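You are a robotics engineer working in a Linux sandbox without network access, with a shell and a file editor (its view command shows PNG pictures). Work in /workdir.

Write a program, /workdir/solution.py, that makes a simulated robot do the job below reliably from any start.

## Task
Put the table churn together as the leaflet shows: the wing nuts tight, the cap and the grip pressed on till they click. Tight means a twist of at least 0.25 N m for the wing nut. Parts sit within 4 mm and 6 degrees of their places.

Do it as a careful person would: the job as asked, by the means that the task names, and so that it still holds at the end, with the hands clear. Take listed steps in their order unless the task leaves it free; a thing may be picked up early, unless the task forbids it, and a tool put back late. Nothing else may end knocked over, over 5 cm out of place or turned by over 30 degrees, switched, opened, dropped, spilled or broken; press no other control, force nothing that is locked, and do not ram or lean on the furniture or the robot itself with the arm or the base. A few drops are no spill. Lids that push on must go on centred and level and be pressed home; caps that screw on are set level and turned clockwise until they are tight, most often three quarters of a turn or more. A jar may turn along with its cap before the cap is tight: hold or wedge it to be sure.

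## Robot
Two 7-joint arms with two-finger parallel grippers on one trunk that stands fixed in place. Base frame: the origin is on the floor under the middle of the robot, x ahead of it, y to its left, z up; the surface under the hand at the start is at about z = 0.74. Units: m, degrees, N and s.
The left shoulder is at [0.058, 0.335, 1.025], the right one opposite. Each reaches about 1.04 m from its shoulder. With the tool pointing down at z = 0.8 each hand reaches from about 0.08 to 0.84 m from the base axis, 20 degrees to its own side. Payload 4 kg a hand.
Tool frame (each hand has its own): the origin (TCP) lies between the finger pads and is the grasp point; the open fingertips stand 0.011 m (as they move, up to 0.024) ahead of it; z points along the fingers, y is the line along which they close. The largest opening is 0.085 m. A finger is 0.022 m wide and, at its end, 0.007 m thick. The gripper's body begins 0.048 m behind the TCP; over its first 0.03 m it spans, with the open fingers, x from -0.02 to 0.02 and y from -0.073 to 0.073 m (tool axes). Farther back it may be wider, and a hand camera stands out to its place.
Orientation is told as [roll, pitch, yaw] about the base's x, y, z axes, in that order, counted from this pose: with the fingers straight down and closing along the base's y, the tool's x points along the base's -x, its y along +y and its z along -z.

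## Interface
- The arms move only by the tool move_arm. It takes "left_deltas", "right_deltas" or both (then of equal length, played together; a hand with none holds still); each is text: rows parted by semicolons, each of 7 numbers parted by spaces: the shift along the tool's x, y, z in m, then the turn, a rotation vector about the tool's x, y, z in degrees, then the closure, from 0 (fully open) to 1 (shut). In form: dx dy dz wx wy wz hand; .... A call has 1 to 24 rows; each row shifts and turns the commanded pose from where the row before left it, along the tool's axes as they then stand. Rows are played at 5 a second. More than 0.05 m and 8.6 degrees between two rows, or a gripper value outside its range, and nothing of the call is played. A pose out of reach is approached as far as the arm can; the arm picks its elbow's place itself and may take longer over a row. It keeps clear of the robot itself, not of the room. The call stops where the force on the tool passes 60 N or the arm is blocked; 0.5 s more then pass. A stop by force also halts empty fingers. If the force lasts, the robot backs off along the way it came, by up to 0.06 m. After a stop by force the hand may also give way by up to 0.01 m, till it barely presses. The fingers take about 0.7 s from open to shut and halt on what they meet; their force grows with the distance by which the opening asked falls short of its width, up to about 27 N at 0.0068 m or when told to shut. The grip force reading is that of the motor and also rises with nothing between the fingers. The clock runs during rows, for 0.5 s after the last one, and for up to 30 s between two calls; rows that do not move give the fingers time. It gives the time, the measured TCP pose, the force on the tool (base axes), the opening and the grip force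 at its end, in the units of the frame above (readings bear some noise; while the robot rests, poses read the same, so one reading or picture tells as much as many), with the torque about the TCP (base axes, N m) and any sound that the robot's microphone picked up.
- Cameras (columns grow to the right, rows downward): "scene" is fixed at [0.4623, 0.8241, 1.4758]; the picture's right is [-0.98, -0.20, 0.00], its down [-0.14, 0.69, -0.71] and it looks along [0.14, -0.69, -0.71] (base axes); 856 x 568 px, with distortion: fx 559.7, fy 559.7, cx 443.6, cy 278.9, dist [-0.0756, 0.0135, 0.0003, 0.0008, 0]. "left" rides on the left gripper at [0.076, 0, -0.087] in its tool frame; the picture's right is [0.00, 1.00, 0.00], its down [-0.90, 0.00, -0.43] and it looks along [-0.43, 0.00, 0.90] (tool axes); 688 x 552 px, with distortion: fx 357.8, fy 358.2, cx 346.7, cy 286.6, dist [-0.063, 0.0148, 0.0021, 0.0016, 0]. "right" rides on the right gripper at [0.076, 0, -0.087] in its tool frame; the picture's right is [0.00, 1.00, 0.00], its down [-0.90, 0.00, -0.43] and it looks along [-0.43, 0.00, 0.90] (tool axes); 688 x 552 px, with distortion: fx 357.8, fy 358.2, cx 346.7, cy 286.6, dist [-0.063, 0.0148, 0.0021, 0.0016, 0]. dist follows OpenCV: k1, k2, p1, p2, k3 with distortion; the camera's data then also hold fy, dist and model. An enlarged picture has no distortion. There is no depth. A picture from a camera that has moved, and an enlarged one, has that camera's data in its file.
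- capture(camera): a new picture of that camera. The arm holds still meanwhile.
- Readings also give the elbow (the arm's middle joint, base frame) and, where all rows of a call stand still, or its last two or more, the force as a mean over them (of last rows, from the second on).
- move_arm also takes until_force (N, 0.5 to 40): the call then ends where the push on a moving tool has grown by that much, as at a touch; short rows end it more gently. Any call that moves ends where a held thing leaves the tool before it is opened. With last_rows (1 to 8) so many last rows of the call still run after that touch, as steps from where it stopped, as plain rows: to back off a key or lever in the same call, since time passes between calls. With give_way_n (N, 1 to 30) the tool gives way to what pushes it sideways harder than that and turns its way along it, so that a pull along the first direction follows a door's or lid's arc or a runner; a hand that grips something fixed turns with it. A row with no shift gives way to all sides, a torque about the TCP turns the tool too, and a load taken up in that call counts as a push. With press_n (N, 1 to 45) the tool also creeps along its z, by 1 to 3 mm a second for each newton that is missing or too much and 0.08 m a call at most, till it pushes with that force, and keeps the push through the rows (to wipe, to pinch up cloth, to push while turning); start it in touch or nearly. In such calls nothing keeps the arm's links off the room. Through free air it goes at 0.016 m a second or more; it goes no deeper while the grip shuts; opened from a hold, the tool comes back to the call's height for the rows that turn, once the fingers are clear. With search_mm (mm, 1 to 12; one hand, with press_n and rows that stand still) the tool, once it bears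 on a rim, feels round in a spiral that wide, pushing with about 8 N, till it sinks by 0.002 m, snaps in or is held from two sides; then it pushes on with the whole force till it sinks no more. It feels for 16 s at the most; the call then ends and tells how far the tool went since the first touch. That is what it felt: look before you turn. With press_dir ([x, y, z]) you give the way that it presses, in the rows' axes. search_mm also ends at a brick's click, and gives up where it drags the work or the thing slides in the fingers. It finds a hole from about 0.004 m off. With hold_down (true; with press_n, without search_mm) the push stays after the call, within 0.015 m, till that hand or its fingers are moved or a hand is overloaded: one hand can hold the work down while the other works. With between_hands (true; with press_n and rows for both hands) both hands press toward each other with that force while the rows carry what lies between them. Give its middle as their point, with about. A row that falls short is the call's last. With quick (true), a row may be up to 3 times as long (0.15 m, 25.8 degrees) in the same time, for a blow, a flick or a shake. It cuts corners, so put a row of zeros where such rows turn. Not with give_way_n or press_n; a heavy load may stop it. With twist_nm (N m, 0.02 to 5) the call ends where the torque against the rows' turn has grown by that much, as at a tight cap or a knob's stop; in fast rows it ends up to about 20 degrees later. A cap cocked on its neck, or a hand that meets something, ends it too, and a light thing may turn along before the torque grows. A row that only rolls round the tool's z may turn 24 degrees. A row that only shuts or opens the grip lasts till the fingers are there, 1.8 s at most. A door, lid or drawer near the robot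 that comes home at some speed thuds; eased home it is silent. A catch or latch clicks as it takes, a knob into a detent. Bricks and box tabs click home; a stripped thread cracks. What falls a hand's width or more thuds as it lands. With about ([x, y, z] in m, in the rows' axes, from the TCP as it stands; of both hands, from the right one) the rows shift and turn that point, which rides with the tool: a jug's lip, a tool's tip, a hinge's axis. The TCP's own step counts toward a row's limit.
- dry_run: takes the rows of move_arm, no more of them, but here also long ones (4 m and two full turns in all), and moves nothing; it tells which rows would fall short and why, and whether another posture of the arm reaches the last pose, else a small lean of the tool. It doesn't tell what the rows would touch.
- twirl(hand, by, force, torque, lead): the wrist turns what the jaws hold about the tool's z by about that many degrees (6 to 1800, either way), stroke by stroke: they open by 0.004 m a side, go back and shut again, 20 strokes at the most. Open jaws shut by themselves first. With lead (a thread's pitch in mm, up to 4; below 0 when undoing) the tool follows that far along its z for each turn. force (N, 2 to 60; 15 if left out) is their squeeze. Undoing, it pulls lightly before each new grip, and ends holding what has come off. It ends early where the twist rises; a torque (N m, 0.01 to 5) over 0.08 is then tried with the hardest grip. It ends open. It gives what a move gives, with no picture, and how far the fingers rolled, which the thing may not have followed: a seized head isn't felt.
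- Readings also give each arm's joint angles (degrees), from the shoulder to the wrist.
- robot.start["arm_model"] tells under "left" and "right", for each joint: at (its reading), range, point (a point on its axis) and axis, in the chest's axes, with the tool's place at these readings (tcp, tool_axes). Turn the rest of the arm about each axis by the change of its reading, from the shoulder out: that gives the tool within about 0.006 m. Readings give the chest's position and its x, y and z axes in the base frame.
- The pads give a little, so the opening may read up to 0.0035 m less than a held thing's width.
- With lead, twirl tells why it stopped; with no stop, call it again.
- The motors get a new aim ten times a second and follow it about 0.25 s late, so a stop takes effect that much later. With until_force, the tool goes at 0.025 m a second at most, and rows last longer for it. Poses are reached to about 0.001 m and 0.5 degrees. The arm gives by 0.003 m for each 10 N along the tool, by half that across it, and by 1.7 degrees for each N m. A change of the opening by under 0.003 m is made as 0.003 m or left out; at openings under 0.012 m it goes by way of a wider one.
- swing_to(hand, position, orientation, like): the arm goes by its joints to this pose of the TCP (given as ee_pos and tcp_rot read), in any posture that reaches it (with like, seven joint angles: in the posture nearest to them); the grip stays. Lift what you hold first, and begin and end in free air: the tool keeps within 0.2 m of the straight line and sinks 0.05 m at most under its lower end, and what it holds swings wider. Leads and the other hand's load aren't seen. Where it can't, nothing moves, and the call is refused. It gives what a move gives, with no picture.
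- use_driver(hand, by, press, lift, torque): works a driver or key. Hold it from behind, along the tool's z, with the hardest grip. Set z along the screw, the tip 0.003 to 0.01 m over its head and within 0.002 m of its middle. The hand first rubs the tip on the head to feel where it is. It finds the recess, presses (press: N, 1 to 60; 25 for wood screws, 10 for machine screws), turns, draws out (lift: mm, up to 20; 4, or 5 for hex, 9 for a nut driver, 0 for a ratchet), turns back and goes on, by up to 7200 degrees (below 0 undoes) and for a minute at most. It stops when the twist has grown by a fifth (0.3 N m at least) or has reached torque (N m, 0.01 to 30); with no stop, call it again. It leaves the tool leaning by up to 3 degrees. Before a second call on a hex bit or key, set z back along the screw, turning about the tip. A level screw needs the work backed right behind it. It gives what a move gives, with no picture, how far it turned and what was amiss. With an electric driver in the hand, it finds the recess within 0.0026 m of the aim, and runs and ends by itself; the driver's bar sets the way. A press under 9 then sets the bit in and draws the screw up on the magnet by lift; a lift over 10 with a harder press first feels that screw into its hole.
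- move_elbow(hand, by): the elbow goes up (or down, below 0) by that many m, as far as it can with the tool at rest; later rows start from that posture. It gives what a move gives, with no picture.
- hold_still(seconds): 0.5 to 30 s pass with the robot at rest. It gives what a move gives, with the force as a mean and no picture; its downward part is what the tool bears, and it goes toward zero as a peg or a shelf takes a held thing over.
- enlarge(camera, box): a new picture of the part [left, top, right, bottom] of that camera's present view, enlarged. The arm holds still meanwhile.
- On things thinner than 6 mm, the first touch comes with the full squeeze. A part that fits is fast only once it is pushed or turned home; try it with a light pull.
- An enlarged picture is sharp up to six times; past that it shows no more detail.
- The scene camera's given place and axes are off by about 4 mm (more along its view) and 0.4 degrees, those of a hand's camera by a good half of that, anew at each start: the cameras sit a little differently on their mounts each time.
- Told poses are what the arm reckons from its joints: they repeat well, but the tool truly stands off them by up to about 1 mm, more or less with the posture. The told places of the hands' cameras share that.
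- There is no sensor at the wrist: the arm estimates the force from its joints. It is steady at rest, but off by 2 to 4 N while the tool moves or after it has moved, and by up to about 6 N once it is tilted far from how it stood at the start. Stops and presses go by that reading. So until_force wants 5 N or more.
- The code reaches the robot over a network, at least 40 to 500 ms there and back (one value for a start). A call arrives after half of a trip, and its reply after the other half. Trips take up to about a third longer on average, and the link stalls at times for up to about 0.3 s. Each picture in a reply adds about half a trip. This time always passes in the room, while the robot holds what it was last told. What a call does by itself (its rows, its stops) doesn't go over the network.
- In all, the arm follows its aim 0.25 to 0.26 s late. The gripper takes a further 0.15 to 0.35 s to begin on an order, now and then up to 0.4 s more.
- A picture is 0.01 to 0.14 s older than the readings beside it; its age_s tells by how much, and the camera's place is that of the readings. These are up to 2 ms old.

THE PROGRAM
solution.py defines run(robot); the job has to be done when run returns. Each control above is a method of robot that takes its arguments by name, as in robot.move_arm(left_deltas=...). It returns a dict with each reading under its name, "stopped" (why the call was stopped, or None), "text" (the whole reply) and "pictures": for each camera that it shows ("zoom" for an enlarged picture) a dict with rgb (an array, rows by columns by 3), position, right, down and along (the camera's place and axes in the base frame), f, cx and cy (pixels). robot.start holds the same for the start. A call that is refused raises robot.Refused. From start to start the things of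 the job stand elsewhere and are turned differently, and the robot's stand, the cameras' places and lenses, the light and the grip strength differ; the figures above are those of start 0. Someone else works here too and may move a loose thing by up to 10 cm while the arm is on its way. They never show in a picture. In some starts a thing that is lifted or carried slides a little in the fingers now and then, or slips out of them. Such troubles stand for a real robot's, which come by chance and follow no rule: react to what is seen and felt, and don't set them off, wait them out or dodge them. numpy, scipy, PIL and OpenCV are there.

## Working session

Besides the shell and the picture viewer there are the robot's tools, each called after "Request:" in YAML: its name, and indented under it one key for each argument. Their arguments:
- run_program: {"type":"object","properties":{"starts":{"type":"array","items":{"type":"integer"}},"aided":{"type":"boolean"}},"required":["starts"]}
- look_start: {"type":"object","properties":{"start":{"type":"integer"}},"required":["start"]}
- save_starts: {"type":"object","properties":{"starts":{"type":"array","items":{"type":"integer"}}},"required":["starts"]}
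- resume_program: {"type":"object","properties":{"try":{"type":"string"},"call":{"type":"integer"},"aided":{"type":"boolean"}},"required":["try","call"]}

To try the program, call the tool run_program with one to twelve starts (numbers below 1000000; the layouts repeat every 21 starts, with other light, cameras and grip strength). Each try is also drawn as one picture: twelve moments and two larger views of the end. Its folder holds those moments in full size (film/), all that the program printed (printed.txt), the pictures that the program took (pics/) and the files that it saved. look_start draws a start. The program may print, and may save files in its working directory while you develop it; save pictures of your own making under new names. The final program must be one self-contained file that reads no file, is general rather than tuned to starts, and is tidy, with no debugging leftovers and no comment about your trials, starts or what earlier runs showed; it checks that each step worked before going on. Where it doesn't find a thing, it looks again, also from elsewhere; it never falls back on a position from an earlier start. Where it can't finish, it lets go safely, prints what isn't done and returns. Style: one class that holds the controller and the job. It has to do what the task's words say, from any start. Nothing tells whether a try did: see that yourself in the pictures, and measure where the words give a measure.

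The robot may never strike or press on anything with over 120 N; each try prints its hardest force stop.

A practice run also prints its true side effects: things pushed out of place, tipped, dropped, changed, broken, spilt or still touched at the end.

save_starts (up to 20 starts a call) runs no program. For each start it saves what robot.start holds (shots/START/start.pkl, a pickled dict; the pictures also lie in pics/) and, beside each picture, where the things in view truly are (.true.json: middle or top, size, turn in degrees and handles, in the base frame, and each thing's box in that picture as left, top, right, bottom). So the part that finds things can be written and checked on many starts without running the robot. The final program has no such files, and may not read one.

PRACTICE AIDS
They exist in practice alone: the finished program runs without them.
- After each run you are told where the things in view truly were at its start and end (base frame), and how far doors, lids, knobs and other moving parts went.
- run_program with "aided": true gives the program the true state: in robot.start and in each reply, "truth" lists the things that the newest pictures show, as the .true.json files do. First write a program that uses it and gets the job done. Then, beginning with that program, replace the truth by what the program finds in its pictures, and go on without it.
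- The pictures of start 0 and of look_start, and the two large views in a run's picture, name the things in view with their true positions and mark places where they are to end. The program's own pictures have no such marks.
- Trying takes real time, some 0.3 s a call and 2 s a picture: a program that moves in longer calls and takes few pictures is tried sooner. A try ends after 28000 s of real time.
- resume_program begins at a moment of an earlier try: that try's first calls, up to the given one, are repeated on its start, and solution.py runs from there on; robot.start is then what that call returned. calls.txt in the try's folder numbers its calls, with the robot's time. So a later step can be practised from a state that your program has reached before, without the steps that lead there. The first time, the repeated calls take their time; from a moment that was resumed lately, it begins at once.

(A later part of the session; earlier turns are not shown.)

View /workdir/view/a.png

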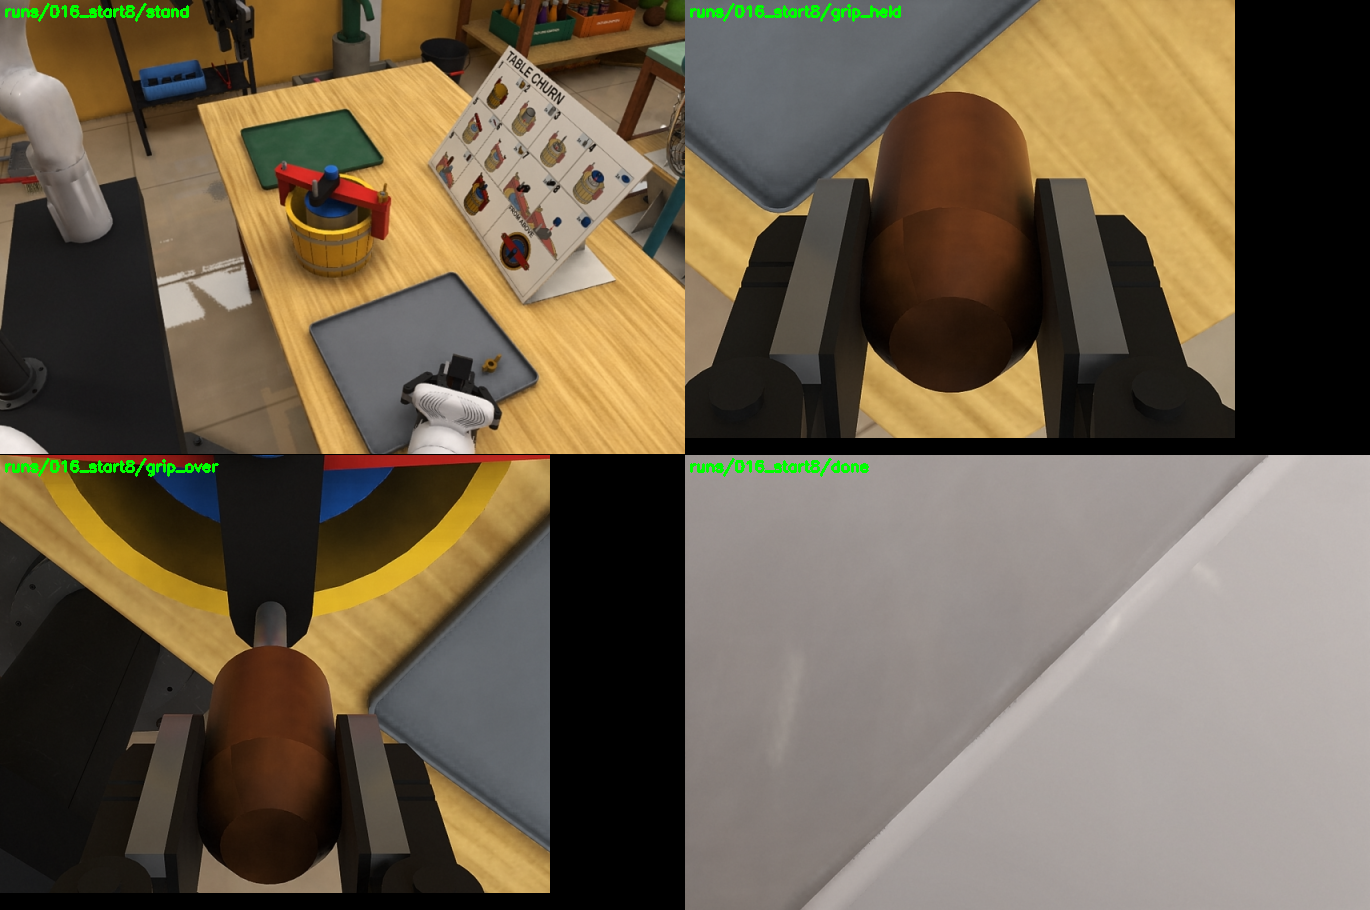

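```bash
cd /workdir; ls; cat dev/base.py; cat dev/geo.py; cat dev/mont.py; ls runs shots
```

```text
dev
pics
runs
shots
solution.py
start0
view
import json, pickle
import cv2
import numpy as np
from scipy.spatial.transform import Rotation as Rot
np.set_printoptions(precision=4, suppress=True, linewidth=160)
DOWN = np.diag([-1.0, 1.0, -1.0])
def ori(yaw, pitch=0.0, roll=0.0):
    return Rot.from_euler('xyz', [roll, pitch, yaw], degrees=True).as_matrix() @ DOWN
class B:
    def __init__(s, robot):
        s.r = robot; s.last = dict(robot.start); s.clo = {'left': 0.0, 'right': 0.0}; s.n = 0
        s.truth = {}
        s.upd(robot.start)
    def upd(s, r):
        for k, v in r.items():
            if k not in ('pictures',): s.last[k] = v
        if 'truth' in r:
            tt = r['truth']
            if isinstance(tt, dict): tt = tt.get('things', tt)
            s.rawtruth = tt
        return r
    def pose(s, h):
        r = s.last[h + '_tcp_rot']
        return np.array(s.last[h + '_ee_pos']), ori(r[2], r[1], r[0])
    def rows(s, p0, R0, p1, R1, clo, step=0.04, turn=8.0):
        rv = Rot.from_matrix(R0.T @ R1).as_rotvec()
        n = int(max(1, np.ceil(np.linalg.norm(p1 - p0) / step), np.ceil(np.degrees(np.linalg.norm(rv)) / turn)))
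        out = []
        for i in range(n):
            R = R0 @ Rot.from_rotvec(rv * i / n).as_matrix()
            out.append(list(R.T @ (p1 - p0) / n) + list(np.degrees(rv) / n) + [clo])
        return out
    def play(s, h, rows, **k):
        for i in range(0, len(rows), 24):
            t = '; '.join(' '.join('%.5f' % v for v in row) for row in rows[i:i + 24])
            r = s.upd(s.r.move_arm(**{h + '_deltas': t}, **k))
            if r['stopped']:
                print('STOP', r['stopped'][:90]); break
        return r
    def goto(s, h, p, R=None, step=0.04, **k):
        p0, R0 = s.pose(h)
        R = R0 if R is None else R
        return s.play(h, s.rows(p0, R0, np.array(p, float), R, s.clo[h], step), **k)
    def grip(s, h, c):
        s.clo[h] = c
        return s.play(h, [[0, 0, 0, 0, 0, 0, c]])
    def show(s, h, tag=''):
        L = s.last
        print(tag, 't', L['clock'], 'p', L[h + '_ee_pos'], 'r', L[h + '_tcp_rot'], 'F', L[h + '_contact_force'], 'M', L[h + '_moment'], 'o', L[h + '_opening'], L[h + '_finger_force'], 'J7', L[h + '_joint angles'][6])
    def cap(s, cam):
        return s.upd(s.r.capture(camera=cam))['pictures'][cam]
    def zoom(s, cam, P, half, name=None):
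        if cam == 'scene': c = s.r.start['pictures']['scene'] if 'scene' in s.r.start['pictures'] else s.cap('scene')
        else:
            p, R = s.pose(cam)
            c = dict(position=p + R @ [0.076, 0, -0.087], right=R @ [0, 1, 0], down=R @ [-0.902, 0, -0.4315], along=R @ [-0.4315, 0, 0.902], f=s.f.get(cam, 357.8), cx=346, cy=280)
        d = np.array(P) - c['position']; z = d @ c['along']
        u = c['cx'] + c['f'] * (d @ c['right']) / z; v = c['cy'] + c['f'] * (d @ c['down']) / z
        w = c['f'] * half / z
        r = s.upd(s.r.enlarge(camera=cam, box=[int(u - w), int(v - 0.8 * w), int(u + w), int(v + 0.8 * w)]))
        pic = r['pictures']['zoom']
        if name: cv2.imwrite(name + '.png', pic['rgb'][..., ::-1]); pickle.dump(pic, open(name + '.pkl', 'wb'))
        return pic
    f = {}
    def aim(s, h, P, dist, yaw, pitch):
        R = ori(yaw, pitch)
        cam = np.array(P) - dist * (R @ [-0.4315, 0, 0.902])
        return s.goto(h, cam - R @ [0.076, 0, -0.087], R)
    def T(s, cam='scene', pr=None):
        s.cap(cam); T = {}
        for t in s.rawtruth:
            n = t['name']
            if n in T: n += '2'
            T[n] = t
            if pr and any(k in n for k in pr): print('   TRUE', t['name'], t['centre'], t['yaw'], t['tilt'], t['foot_top_z'])
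        return T
    def say(s, r):
        skip = ('left_', 'right_', 'chest', 'clock')
        print('   >>', ' / '.join(l for l in r['text'].split('\n') if not l.startswith(skip) and 'joints allow' not in l))
        return r
    def width(s, h, w): return s.grip(h, float(np.clip(1 - w / 0.085, 0, 1)))
def U(a): return np.array([np.cos(np.radians(a)), np.sin(np.radians(a)), 0])
def at(p, z): return np.array([p[0], p[1], z])
import pickle, json, numpy as np
np.set_printoptions(precision=4, suppress=True, linewidth=160)
def ray(c,u,v):
    d=c['along']+c['right']*(u-c['cx'])/c['f']+c['down']*(v-c['cy'])/c['f']; return d/np.linalg.norm(d)
def onz(c,u,v,z):
    d=ray(c,u,v); return c['position']+d*(z-c['position'][2])/d[2]
def onaxis(c,u,v,xy):
    d=ray(c,u,v); w=np.array(xy)-c['position'][:2]; t=(w@d[:2])/(d[:2]@d[:2]); p=c['position']+t*d
    return p[2], np.linalg.norm(p[:2]-xy)
def L(f): return pickle.load(open(f,'rb'))
import cv2, numpy as np, sys
def mont(ims, cols, out, scale=1.0, labels=None):
    ims=[cv2.resize(i,None,fx=scale,fy=scale,interpolation=cv2.INTER_AREA if scale<1 else cv2.INTER_CUBIC) for i in ims]
    h=max(i.shape[0] for i in ims); w=max(i.shape[1] for i in ims)
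    rows=(len(ims)+cols-1)//cols
    M=np.zeros((rows*h,cols*w,3),np.uint8)
    for k,i in enumerate(ims):
        r,c=divmod(k,cols); M[r*h:r*h+i.shape[0],c*w:c*w+i.shape[1]]=i
        if labels: cv2.putText(M,str(labels[k]),(c*w+4,r*h+16),0,0.5,(0,255,0),2)
    cv2.imwrite(out,M)
if __name__=='__main__':
    out,cols,scale=sys.argv[1],int(sys.argv[2]),float(sys.argv[3])
    fs=sys.argv[4:]
    mont([cv2.imread(f) for f in fs],cols,out,scale,['/'.join(f.split('/')[-3:])[:-4].replace('pics/','') for f in fs])
runs:
003_start12
004_start8
005_start8
006_start8
007_start8
008_start8
009_start8
010_start8
011_start8
012_start0
012_start1
012_start8
013_start8
014_start8
015_start8
016_start8

shots:
0
1
10
11
12
13
14
15
16
17
18
19
2
20
21
22
23
24
25
26
27
28
29
3
30
31
32
33
34
35
36
37
38
39
4
5
6
7
8
9
```

```bash
cd /workdir; for f in dev/e*.py; do echo "=== $f"; cat $f; done
```

```text
=== dev/e1.py
def run(robot):
    b = B(robot)
    print(robot.start['truth'])
    T = {}
    for t in b.rawtruth: T.setdefault(t['name'], t)
    tub = np.array(T['churn tub']['centre']); can = np.array(T['cream can']['centre']); da = np.array(T['dasher']['centre']); lid = np.array(T['can lid']['centre'])
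    r = b.aim('left', tub + [0, 0, -0.07], 0.34, 0, 25); print(r['text']); print(r.keys(), r['pictures'].keys())
    b.zoom('left', tub + [0, 0, -0.07], 0.1, 'tub_in')
    b.aim('left', tub + [0, 0, -0.07], 0.34, 0, 5); b.show('left')
    b.zoom('left', tub + [0, 0, -0.07], 0.1, 'tub_in2')
    b.aim('left', can + [0, 0, -0.05], 0.34, 0, 25); b.show('left')
    b.zoom('left', can + [0, 0, -0.05], 0.07, 'can_in')
    b.aim('left', can + [0, 0, -0.05], 0.34, 0, 10); b.show('left')
    b.zoom('left', can + [0, 0, -0.05], 0.07, 'can_in2')
    b.aim('left', da + [0, 0, 0.0], 0.3, 0, 25); b.show('left')
    b.zoom('left', da + [0, 0, 0.0], 0.06, 'da_top')
    b.aim('left', da + [0, 0, 0.0], 0.27, 0, -35); b.show('left')
    b.zoom('left', da + [0, 0, 0.0], 0.11, 'da_side')
    b.zoom('left', da + [0, 0, 0.065], 0.03, 'da_tip')
    b.zoom('left', da + [0, 0, -0.065], 0.05, 'da_foot')
    b.aim('left', lid, 0.27, 0, -45); b.show('left')
    b.zoom('left', lid, 0.06, 'lid_side')
    for n, k in (('black crank', 0.05), ('wing nut', 0.03), ('shaft cap', 0.03), ('wooden grip', 0.035)):
        P = np.array(T[n]['centre'])
        b.aim('right', P, 0.2, 0, 0); b.show('right')
        b.zoom('right', P, k, n.split()[-1] + '_a')
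    P = np.array(T['wooden grip']['centre'])
    b.aim('right', P, 0.22, 0, -35); b.show('right')
    for n, k in (('black crank', 0.05), ('wing nut', 0.03), ('shaft cap', 0.03), ('wooden grip', 0.035)):
        b.zoom('right', np.array(T[n]['centre']), k, n.split()[-1] + '_b')
    b.cap('right')
=== dev/e2.py
def run(robot):
    b = B(robot); h = 'left'
    T = b.T()
    tub = np.array(T['churn tub']['centre']); ty = T['churn tub']['yaw']
    can = np.array(T['cream can']['centre']); da = np.array(T['dasher']['centre']); lid = np.array(T['can lid']['centre'])
    b.goto('right', [0.3, -0.45, 1.1])
    a = ty + 90
    g = tub + 0.076 * U(a)
    b.width(h, 0.04)
    b.goto(h, at(g, 0.93), ori(ty)); b.show(h)
    b.say(b.goto(h, at(g, 0.855), until_force=8)); b.show(h)
    b.say(b.grip(h, 1)); b.show(h, 'gripped')
    b.cap(h)
    b.say(robot.hold_still(seconds=1))
    b.say(b.goto(h, at(g, 0.858), step=0.003)); b.show(h, 'lift3')
    b.say(b.goto(h, at(g, 0.855), step=0.003)); b.show(h, 'down')
    new = np.array([0.47, 0.09, 0]); ny = 160
    for i in range(1, 5):
        c = tub + (new - tub) * i / 4; y = ty + (ny - ty) * i / 4
        b.say(b.goto(h, at(c + 0.076 * U(y + 90), 0.855), ori(y), step=0.008)); b.show(h, 'drag')
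    b.width(h, 0.04)
    p, R = b.pose(h)
    b.goto(h, at(p, 0.97))
    T = b.T(pr=['tub'])
    tub = np.array(T['churn tub']['centre']); ty = T['churn tub']['yaw']
    # can
    g = can + 0.0435 * U(270)
    b.goto(h, at(g, 0.97), ori(0)); b.show(h)
    b.width(h, 0.03)
    b.say(b.goto(h, at(g, 0.845), until_force=8)); b.show(h)
    b.say(b.grip(h, 1)); b.show(h, 'gripped')
    b.say(b.goto(h, at(g, 1.03))); b.show(h)
    b.T(h, pr=['can'])
    g = tub + 0.0435 * U(270)
    b.say(b.goto(h, at(g, 1.03))); b.show(h)
    b.T(h, pr=['can'])
    b.say(b.goto(h, at(g, 0.88))); b.show(h)
    b.say(b.goto(h, at(g, 0.84), until_force=8)); b.show(h)
    b.T(h, pr=['can'])
    b.width(h, 0.02)
    b.goto(h, at(g, 0.97))
    b.T(h, pr=['can', 'tub'])
    # dasher
    dy = T['dasher']['yaw'] % 90
    b.width(h, 0.05)
    b.goto(h, at(da, 0.97), ori(dy)); b.show(h)
    b.say(b.goto(h, at(da, 0.89), until_force=8)); b.show(h)
    b.say(b.grip(h, 1)); b.show(h, 'gripped')
    b.say(b.goto(h, at(da, 1.04))); b.show(h)
    b.T(h, pr=['dash'])
    b.say(b.goto(h, at(tub, 1.04), ori(ty % 90))); b.show(h)
    b.T(h, pr=['dash'])
    b.say(b.goto(h, at(tub, 0.88), until_force=8)); b.show(h)
    b.width(h, 0.05)
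    b.goto(h, at(tub, 0.98))
    b.T(h, pr=['can', 'tub', 'dash'])
    # lid
    b.width(h, 0.06)
    b.goto(h, at(lid, 0.98), ori(20)); b.show(h)
    b.goto(h, at(lid, 0.82))
    b.say(b.goto(h, at(lid, 0.781), until_force=8)); b.show(h)
    b.say(b.grip(h, 1)); b.show(h, 'gripped')
    b.say(b.goto(h, at(lid, 0.98))); b.show(h)
    T = b.T(h, pr=['lid'])
    b.say(b.goto(h, at(tub, 0.98))); b.show(h)
    T = b.T(h, pr=['lid', 'dash'])
    b.zoom('scene', at(tub, 0.93), 0.08, 'lid_over')
    b.say(b.goto(h, at(tub, 0.87), until_force=8)); b.show(h)
    T = b.T(h, pr=['lid', 'dash'])
    b.width(h, 0.05)
    b.goto(h, at(tub, 0.98))
    b.T(h, pr=['can', 'tub', 'dash'])
    b.goto(h, [0.4, 0.35, 1.05])
    b.zoom('scene', at(tub, 0.87), 0.13, 'after')

    T = b.T()
    h = 'right'
    br = np.array(T['red bridge']['centre']); by = T['red bridge']['yaw']
    b.width(h, 0.07)
    b.goto(h, at(br, 0.85), ori(by)); b.show(h)
    b.say(b.goto(h, at(br, 0.766), until_force=8)); b.show(h)
    b.say(b.grip(h, 1)); b.show(h, 'gripped')
    b.say(b.goto(h, at(br, 0.96))); b.show(h)
    T = b.T(h, pr=['bridge'])
    b.say(b.goto(h, at(tub, 0.96), ori(ty))); b.show(h)
    T = b.T(h, pr=['bridge', 'dash'])
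    b.say(b.goto(h, at(tub, 0.885), until_force=8)); b.show(h)
    T = b.T(h, pr=['bridge', 'dash', 'tub'])
=== dev/e3.py
def run(robot):
    b = B(robot)
    T = b.T()
    tub = np.array(T['churn tub']['centre']); ty = T['churn tub']['yaw']
    h = 'right'
    b.show(h); b.show('left')
    b.say(b.upd(robot.swing_to(hand=h, position=[0.47, -0.22, 1.0], orientation=[0, 0, 0], like=[-10, 31, -35, 86, 22, 70, 142]))); b.show(h)
    T.update(b.T(h))
    br = np.array(T['red bridge']['centre']); by = T['red bridge']['yaw']
    b.width(h, 0.07)
    b.goto(h, at(br, 0.85), ori(by)); b.show(h)
    b.goto(h, at(br, 0.766), until_force=8); b.show(h)
    b.grip(h, 1); b.show(h, 'gripped')
    b.goto(h, at(br, 0.96)); b.show(h)
    b.T(h, pr=['bridge'])
    b.say(b.goto(h, at(tub, 0.96), ori(ty - 180))); b.show(h)
    b.T(h, pr=['bridge', 'dash'])
    b.goto(h, at(tub, 0.885), until_force=8); b.show(h)
    b.T(h, pr=['bridge', 'dash', 'tub'])
    b.say(b.play(h, [[0,0,0,0,0,0,1]]*4, press_n=10, search_mm=4)); b.show(h)
    b.T(h, pr=['bridge', 'dash', 'tub'])
    b.width(h, 0.06)
    b.goto(h, at(tub, 0.98))
    T.update(b.T(h, pr=['bridge', 'tub']))
    tub = np.array(T['churn tub']['centre']); ty = T['churn tub']['yaw']
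    n = T['wing nut']; P = np.array(n['centre'])
    b.goto(h, at(P, 0.98), ori(n['yaw'] % 180 if n['yaw'] < -30 else n['yaw']))
    b.width(h, 0.04)
    b.goto(h, at(P, 0.80))
    b.goto(h, at(P, 0.767), until_force=8); b.show(h)
    b.grip(h, 1); b.show(h, 'gripped')
    b.goto(h, at(P, 0.96)); b.show(h)
    b.T(h, pr=['nut'])
    b.zoom(h, at(P, 0.945), 0.03, 'nut_held')
    S = tub + 0.092 * U(ty + 180)
    b.goto(h, at(S, 0.96), ori(-90)); b.show(h)
    b.T(h, pr=['nut'])
    b.zoom(h, at(S, 0.925), 0.05, 'nut_over')
    b.goto(h, at(S, 0.91), until_force=6); b.show(h)
    b.T(h, pr=['nut'])
    b.zoom(h, at(S, 0.91), 0.04, 'nut_on')
=== dev/e4.py
def run(robot):
    b = B(robot); h = 'right'; b.clo[h] = 1
    P = b.pose(h)[0]
    for i in range(16):
        r = b.play(h, [[0,0,0.000625/18,0,0,10, 1]]*18, twist_nm=0.35); b.show(h)
        if i > 7: b.T(h, pr=['nut'])
        if r['stopped']: break
        b.width(h, 0.055)
        if i < 3: b.show(h, '  open')
        p, R = b.pose(h)
        d = R.T @ (at(P, max(0.922, 0.9285 - 0.000625 * (i + 1))) - p)
        b.play(h, [list(d) + [0, 0, 0, b.clo[h]]] + [[0,0,0,0,0,-22.5, b.clo[h]]]*8)
        if i < 3: b.show(h, '  back')
        b.grip(h, 1)
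        if i < 3: b.show(h, '  shut')
    b.say(b.upd(robot.hold_still(seconds=1))); b.show(h)
    b.zoom(h, b.pose(h)[0] - [0, 0, 0.015], 0.04, 'nut_on')
    b.T(h, pr=['nut', 'tub', 'bridge'])
    for k in range(8):
        b.say(b.play(h, [[0,0,0,0,0,1, 1]]*6)); b.show(h)
        b.T(h, pr=['nut', 'tub'])
=== dev/e5.py
def run(robot):
    b = B(robot); h = 'right'
    b.show(h)
    P = np.array([0.52, -0.2, 0.93])
    b.goto(h, P, ori(-90)); b.show(h, 'goto')
    for i in range(2):
        b.upd(robot.hold_still(seconds=0.5)); b.show(h, 'still')
    b.play(h, [[0]*7]); b.show(h, 'zero')
    for i in range(3):
        b.grip(h, 0.8); b.show(h, 'close')
        b.play(h, [[0,0,0,0,0,10, 0.8]]*18); b.show(h, 'turn')
        b.width(h, 0.055); b.show(h, 'open')
        b.play(h, [[0,0,0,0,0,-22.5, b.clo[h]]]*8); b.show(h, 'back')
    for i in range(5):
        b.play(h, [[0.0003,0,0,0,0,0, b.clo[h]]]); b.show(h, 'x.3')
    for i in range(4):
        b.play(h, [[0,0,0.0005,0,0,0, b.clo[h]]]); b.show(h, 'z.5')
    for i in range(6):
        b.play(h, [[0,0,0,0,0,10, b.clo[h]]]*2); b.show(h, 'r20')
    for t in (0.1, 0.15, 0.2, 0.25):
        b.play(h, [[0,0,0,0,0,-20, b.clo[h]]]*6)
        b.play(h, [[0,0,0,0,0,10, b.clo[h]]]*12, twist_nm=t); b.show(h, 'tw%.2f' % t)
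=== dev/e6.py
def run(robot):
    b = B(robot); h = 'right'; b.clo[h] = 1
    b.width(h, 0.055)
    p, R = b.pose(h); b.goto(h, at(p, 0.97))
    b.goto(h, [0.5, -0.2, 0.97], ori(-60))
    T = b.T(h); T.update(b.T())
    c = T['black crank']; cy = c['yaw']; H = np.array(c['centre']) - 0.026 * U(cy)
    b.goto(h, at(H, 0.85), ori(cy - 20)); b.goto(h, at(H, 0.82), ori(cy)); b.show(h)
    b.goto(h, at(H, 0.769), until_force=8); b.show(h)
    b.grip(h, 1); b.show(h, 'gripped')
    b.goto(h, at(H, 0.97)); b.show(h)
    b.T(h, pr=['black'])
    b.zoom(h, at(H, 0.955), 0.05, 'crank_held')
    D = np.array(T['dasher']['centre']); dy = T['dasher']['yaw'] - 90
    b.goto(h, at(D, 0.97), ori(dy)); b.show(h)
    b.T(h, pr=['black', 'dash'])
    b.zoom(h, at(D, 0.93), 0.05, 'crank_over')
    b.say(b.goto(h, at(D, 0.91), until_force=8)); b.show(h)
    b.T(h, pr=['black', 'dash'])
    b.width(h, 0.05)
    b.goto(h, at(D, 0.97))
    b.T(h, pr=['black', 'dash'])
    b.zoom(h, at(D, 0.91), 0.05, 'crank_on')
    C = np.array(T['shaft cap']['centre'])
    b.goto(h, at(C, 0.97), ori(dy)); b.width(h, 0.04)
    b.goto(h, at(C, 0.80)); b.goto(h, at(C, 0.77), until_force=8)
    b.grip(h, 1); b.show(h, 'gripped')
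    b.goto(h, at(C, 0.97)); b.T(h, pr=['cap'])
    b.zoom(h, at(C, 0.955), 0.03, 'cap_held')
    b.goto(h, at(D, 0.97)); b.show(h)
    b.say(b.goto(h, at(D, 0.92), until_force=6)); b.show(h); b.T(h, pr=['cap', 'dash'])
    for f in (10, 20, 30, 40):
        r = b.say(b.play(h, [[0, 0, 0, 0, 0, 0, 1]] * 10, press_n=f)); b.show(h); b.T(h, pr=['cap', 'dash'])
        if 'click' in r['text']: print(r); break
    b.width(h, 0.045)
    b.goto(h, at(D, 0.98)); b.T(h, pr=['cap', 'dash', 'black'])
    b.zoom(h, at(D, 0.91), 0.05, 'cap_on')
    G = np.array(T['wooden grip']['centre'])
    b.goto(h, at(G, 0.98), ori(-20))
    b.aim(h, G, 0.2, -20, 0); b.T(h, pr=['grip'])
    b.zoom(h, G, 0.05, 'grip')
=== dev/e7.py
def run(robot):
    b = B(robot); h = 'right'; b.clo[h] = 0.4
    T = b.T(h); T.update(b.T())
    G = np.array(T['wooden grip']['centre']); a = T['wooden grip']['yaw'] - 90
    def J(): print('J', b.last['right_joint angles'])
    b.goto(h, at(G, 0.86), ori(-150)); J()
    R = ori(a + 180, -25)
    P = at(G, 0.7565) + 0.005 * U(a) - 0.0155 * R[:, 2]
    b.say(b.goto(h, P - 0.06 * R[:, 2], R)); b.show(h); J()
    b.say(b.goto(h, P, until_force=8)); b.show(h)
    b.grip(h, 1); b.show(h, 'gripped')
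    b.goto(h, at(P, 0.88)); b.T(h, pr=['grip'])
    b.say(b.goto(h, at(P, 0.88), ori(-130, 0))); J()
    b.say(b.goto(h, at(P, 0.85), ori(-130, 65))); b.show(h); J(); b.T(h, pr=['grip'])
    b.say(b.goto(h, at(P, 0.765), until_force=6)); b.show(h); J(); b.T(h, pr=['grip'])
    cv2.imwrite('stand.png', b.cap('scene')['rgb'][..., ::-1])
    b.width(h, 0.06)
    p, R = b.pose(h)
    b.goto(h, at(p, 0.87)); G = np.array(b.T(h, pr=['grip'])['wooden grip']['centre'])
    b.goto(h, at(G, 0.87), ori(-130)); J()
    b.goto(h, at(G, 0.79), until_force=8); b.grip(h, 1); b.show(h, 'gripped')
    c = T['black crank']; D = np.array(c['centre']) + 0.029 * U(c['yaw'])
    b.goto(h, at(G, 1.0)); b.T(h, pr=['grip'])
    b.zoom(h, at(G, 0.98), 0.04, 'grip_held')
    b.goto(h, at(D, 1.0), ori(c['yaw'])); b.show(h)
    b.zoom(h, at(D, 0.95), 0.06, 'grip_over')
    b.say(b.goto(h, at(D, 0.95), until_force=6)); b.show(h); b.T(h, pr=['grip', 'black', 'cap', 'dash'])
    for f in (10, 15, 20, 25, 30, 40):
        r = b.say(b.play(h, [[0, 0, 0, 0, 0, 0, 1]] * 8, press_n=f)); b.show(h); b.T(h, pr=['grip', 'black', 'cap', 'dash', 'bridge'])
        if 'snap' in r['text']: print({k: v for k, v in r.items() if 'hear' in k}); break
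    b.width(h, 0.05)
    b.goto(h, at(D, 1.02)); b.T(h, pr=['grip', 'black', 'cap', 'dash'])
    b.goto(h, [0.5, -0.25, 1.02])
    b.zoom('scene', at(D, 0.91), 0.1, 'done')
```

```bash
cd /workdir; cat shots/0/pics/000_scene.true.json; echo; cat shots/0/pics/000_left.json; python3 -c "
import pickle
s=pickle.load(open('shots/0/start.pkl','rb'))
print(s.keys())
for k,v in s['pictures'].items(): print(k,{a:(b if a!='rgb' else b.shape) for a,b in v.items()})
print(s['arm_model'])
"; python3 dev/mont.py view/a.png 3 0.6 shots/0/pics/000_{scene,left,right}.png shots/3/pics/000_{scene,left,right}.png shots/16/pics/000_{scene,left,right}.png shots/20/pics/000_{scene,left,right}.png
```

```text
{"time_s": 0.0, "things": [{"name": "churn tub", "centre": [0.628, 0.126, 0.825], "size": [0.208, 0.162, 0.17], "yaw": 102.0, "tilt": 0, "foot_top_z": [0.74, 0.91], "box": [383, 177, 480, 315]}, {"name": "cream can", "centre": [0.701, 0.454, 0.796], "size": [0.09, 0.09, 0.105], "yaw": -94.0, "tilt": 0, "foot_top_z": [0.744, 0.849], "box": [289, 366, 366, 463]}, {"name": "dasher", "centre": [0.62, 0.364, 0.826], "size": [0.08, 0.08, 0.164], "yaw": -74.0, "tilt": 0, "foot_top_z": [0.744, 0.908], "box": [373, 323, 430, 414]}, {"name": "can lid", "centre": [0.557, 0.467, 0.757], "size": [0.094, 0.094, 0.027], "yaw": -94.0, "tilt": 0, "foot_top_z": [0.744, 0.771], "box": [396, 428, 464, 492]}, {"name": "red bridge", "centre": [0.604, -0.098, 0.751], "size": [0.212, 0.04, 0.014], "yaw": 13.0, "tilt": 0, "foot_top_z": [0.744, 0.758], "box": [415, 200, 518, 217]}, {"name": "black crank", "centre": [0.521, -0.215, 0.766], "size": [0.08, 0.028, 0.045], "yaw": 134.0, "tilt": 0, "foot_top_z": [0.744, 0.789], "box": [499, 169, 526, 193]}, {"name": "wing nut", "centre": [0.703, -0.147, 0.754], "size":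 [0.038, 0.018, 0.02], "yaw": -7.0, "tilt": 0, "foot_top_z": [0.744, 0.764], "box": [417, 182, 429, 193]}, {"name": "wing nut", "centre": [0.718, -0.211, 0.754], "size": [0.038, 0.018, 0.02], "yaw": 23.0, "tilt": 0, "foot_top_z": [0.744, 0.764], "box": [417, 165, 434, 177]}, {"name": "shaft cap", "centre": [0.619, -0.188, 0.752], "size": [0.022, 0.022, 0.017], "yaw": -96.0, "tilt": 0, "foot_top_z": [0.744, 0.761], "box": [461, 177, 472, 188]}, {"name": "wooden grip", "centre": [0.636, -0.231, 0.767], "size": [0.025, 0.025, 0.046], "yaw": -77.0, "tilt": 0, "foot_top_z": [0.744, 0.79], "box": [457, 154, 469, 177]}, {"name": "crank tray", "centre": [0.62, -0.167, 0.747], "size": [0.24, 0.28, 0.014], "yaw": -77.0, "tilt": 0, "foot_top_z": [0.74, 0.754], "box": [399, 156, 536, 226]}]}
{"position": [0.3475, 0.179, 1.1579], "right": [0.0018, 1.0, -0.0002], "down": [0.9021, -0.0015, 0.4315], "along": [0.4315, -0.001, -0.9021], "f": 357.8, "cx": 346.7, "cy": 286.6, "fy": 358.2, "dist": [-0.063, 0.0148, 0.0021, 0.0016, 0], "model": "radial", "age_s": 0.05}dict_keys(['stopped', 'text', 'clock', 'left_ee_pos', 'left_tcp_rot', 'left_contact_force', 'left_moment', 'left_opening', 'left_finger_force', 'left_joint angles', 'left_elbow', 'right_ee_pos', 'right_tcp_rot', 'right_contact_force', 'right_moment', 'right_opening', 'right_finger_force', 'right_joint angles', 'right_elbow', 'chest position', 'chest axes', 'pictures', 'arm_model'])
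scene {'position': array([0.4623, 0.8241, 1.4758]), 'right': array([-0.9802, -0.1982,  0.    ]), 'down': array([-0.14  ,  0.6925, -0.7077]), 'along': array([ 0.1402, -0.6937, -0.7065]), 'f': 559.7, 'cx': 443.6, 'cy': 278.9, 'fy': 559.7, 'dist': array([-0.0756,  0.0135,  0.0003,  0.0008,  0.    ]), 'model': 'radial', 'age_s': 0.121, 'rgb': (568, 856, 3)}
right {'position': array([ 0.4146, -0.2365,  1.1093]), 'right': array([2.2e-03, 1.0e+00, 2.0e-04]), 'down': array([ 0.9019, -0.0021,  0.432 ]), 'along': array([ 4.320e-01, -7.000e-04, -9.019e-01]), 'f': 357.8, 'cx': 346.7, 'cy': 286.6, 'fy': 358.2, 'dist': array([-0.063 ,  0.0148,  0.0021,  0.0016,  0.    ]), 'model': 'radial', 'age_s': 0.03, 'rgb': (552, 688, 3)}
left {'position': array([0.3475, 0.179 , 1.1579]), 'right': array([ 1.8e-03,  1.0e+00, -2.0e-04]), 'down': array([ 0.9021, -0.0015,  0.4315]), 'along': array([ 0.4315, -0.001 , -0.9021]), 'f': 357.8, 'cx': 346.7, 'cy': 286.6, 'fy': 358.2, 'dist': array([-0.063 ,  0.0148,  0.0021,  0.0016,  0.    ]), 'model': 'radial', 'age_s': 0.05, 'rgb': (552, 688, 3)}
{'left': {'at': [-21.22, 21.55, -62.46, 87.39, 19.19, 82.68, 137.97], 'range': [[-175.0, 175.0], [-126.0, 126.0], [-175.0, 175.0], [2.0, 145.0], [-175.0, 175.0], [-117.0, 117.0], [-175.0, 175.0]], 'point': [[0.06, 0.33, -0.1284], [0.0581, 0.335, 0.0], [0.1278, 0.3689, 0.1957], [0.196, 0.3923, 0.3934], [0.3457, 0.2492, 0.369], [0.4236, 0.1787, 0.3555], [0.4236, 0.1786, 0.188]], 'axis': [[0.0, 0.0, -1.0], [-0.362, 0.9322, 0.0], [0.3424, 0.133, 0.9301], [0.6014, 0.7295, -0.3257], [0.7367, -0.6641, -0.1272], [0.6696, 0.7427, 0.0003], [0.0003, 0.0001, -1.0]], 'slides': [False, False, False, False, False, False, False], 'tcp': [0.4236, 0.1786, 0.046], 'tool_axes': [[-1.0, 0.0002, -0.0003], [0.0002, 1.0, 0.0001], [0.0003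, 0.0001, -1.0]]}, 'right': {'at': [-26.06, 31.42, -62.39, 86.2, 28.05, 79.3, 141.92], 'range': [[-175.0, 175.0], [-126.0, 126.0], [-175.0, 175.0], [2.0, 145.0], [-175.0, 175.0], [-117.0, 117.0], [-175.0, 175.0]], 'point': [[0.06, -0.33, -0.1284], [0.0576, -0.3348, 0.0], [0.1534, -0.3887, 0.1795], [0.2488, -0.4322, 0.362], [0.4071, -0.3011, 0.3265], [0.489, -0.2369, 0.3069], [0.4891, -0.2366, 0.1395]], 'axis': [[0.0, 0.0, 1.0], [0.4394, 0.8983, 0.0], [-0.4683, 0.2291, -0.8534], [-0.4756, 0.7486, 0.4619], [-0.774, -0.6057, 0.1845], [-0.6163, 0.7875, -0.0002], [-0.001, -0.0005, 1.0]], 'slides': [False, False, False, False, False, False, False], 'tcp': [0.4892, -0.2366, -0.0026], 'tool_axes': [[-1.0, 0.0007, -0.001], [0.0007, 1.0, 0.0005], [0.001, 0.0005, -1.0]]}}
```

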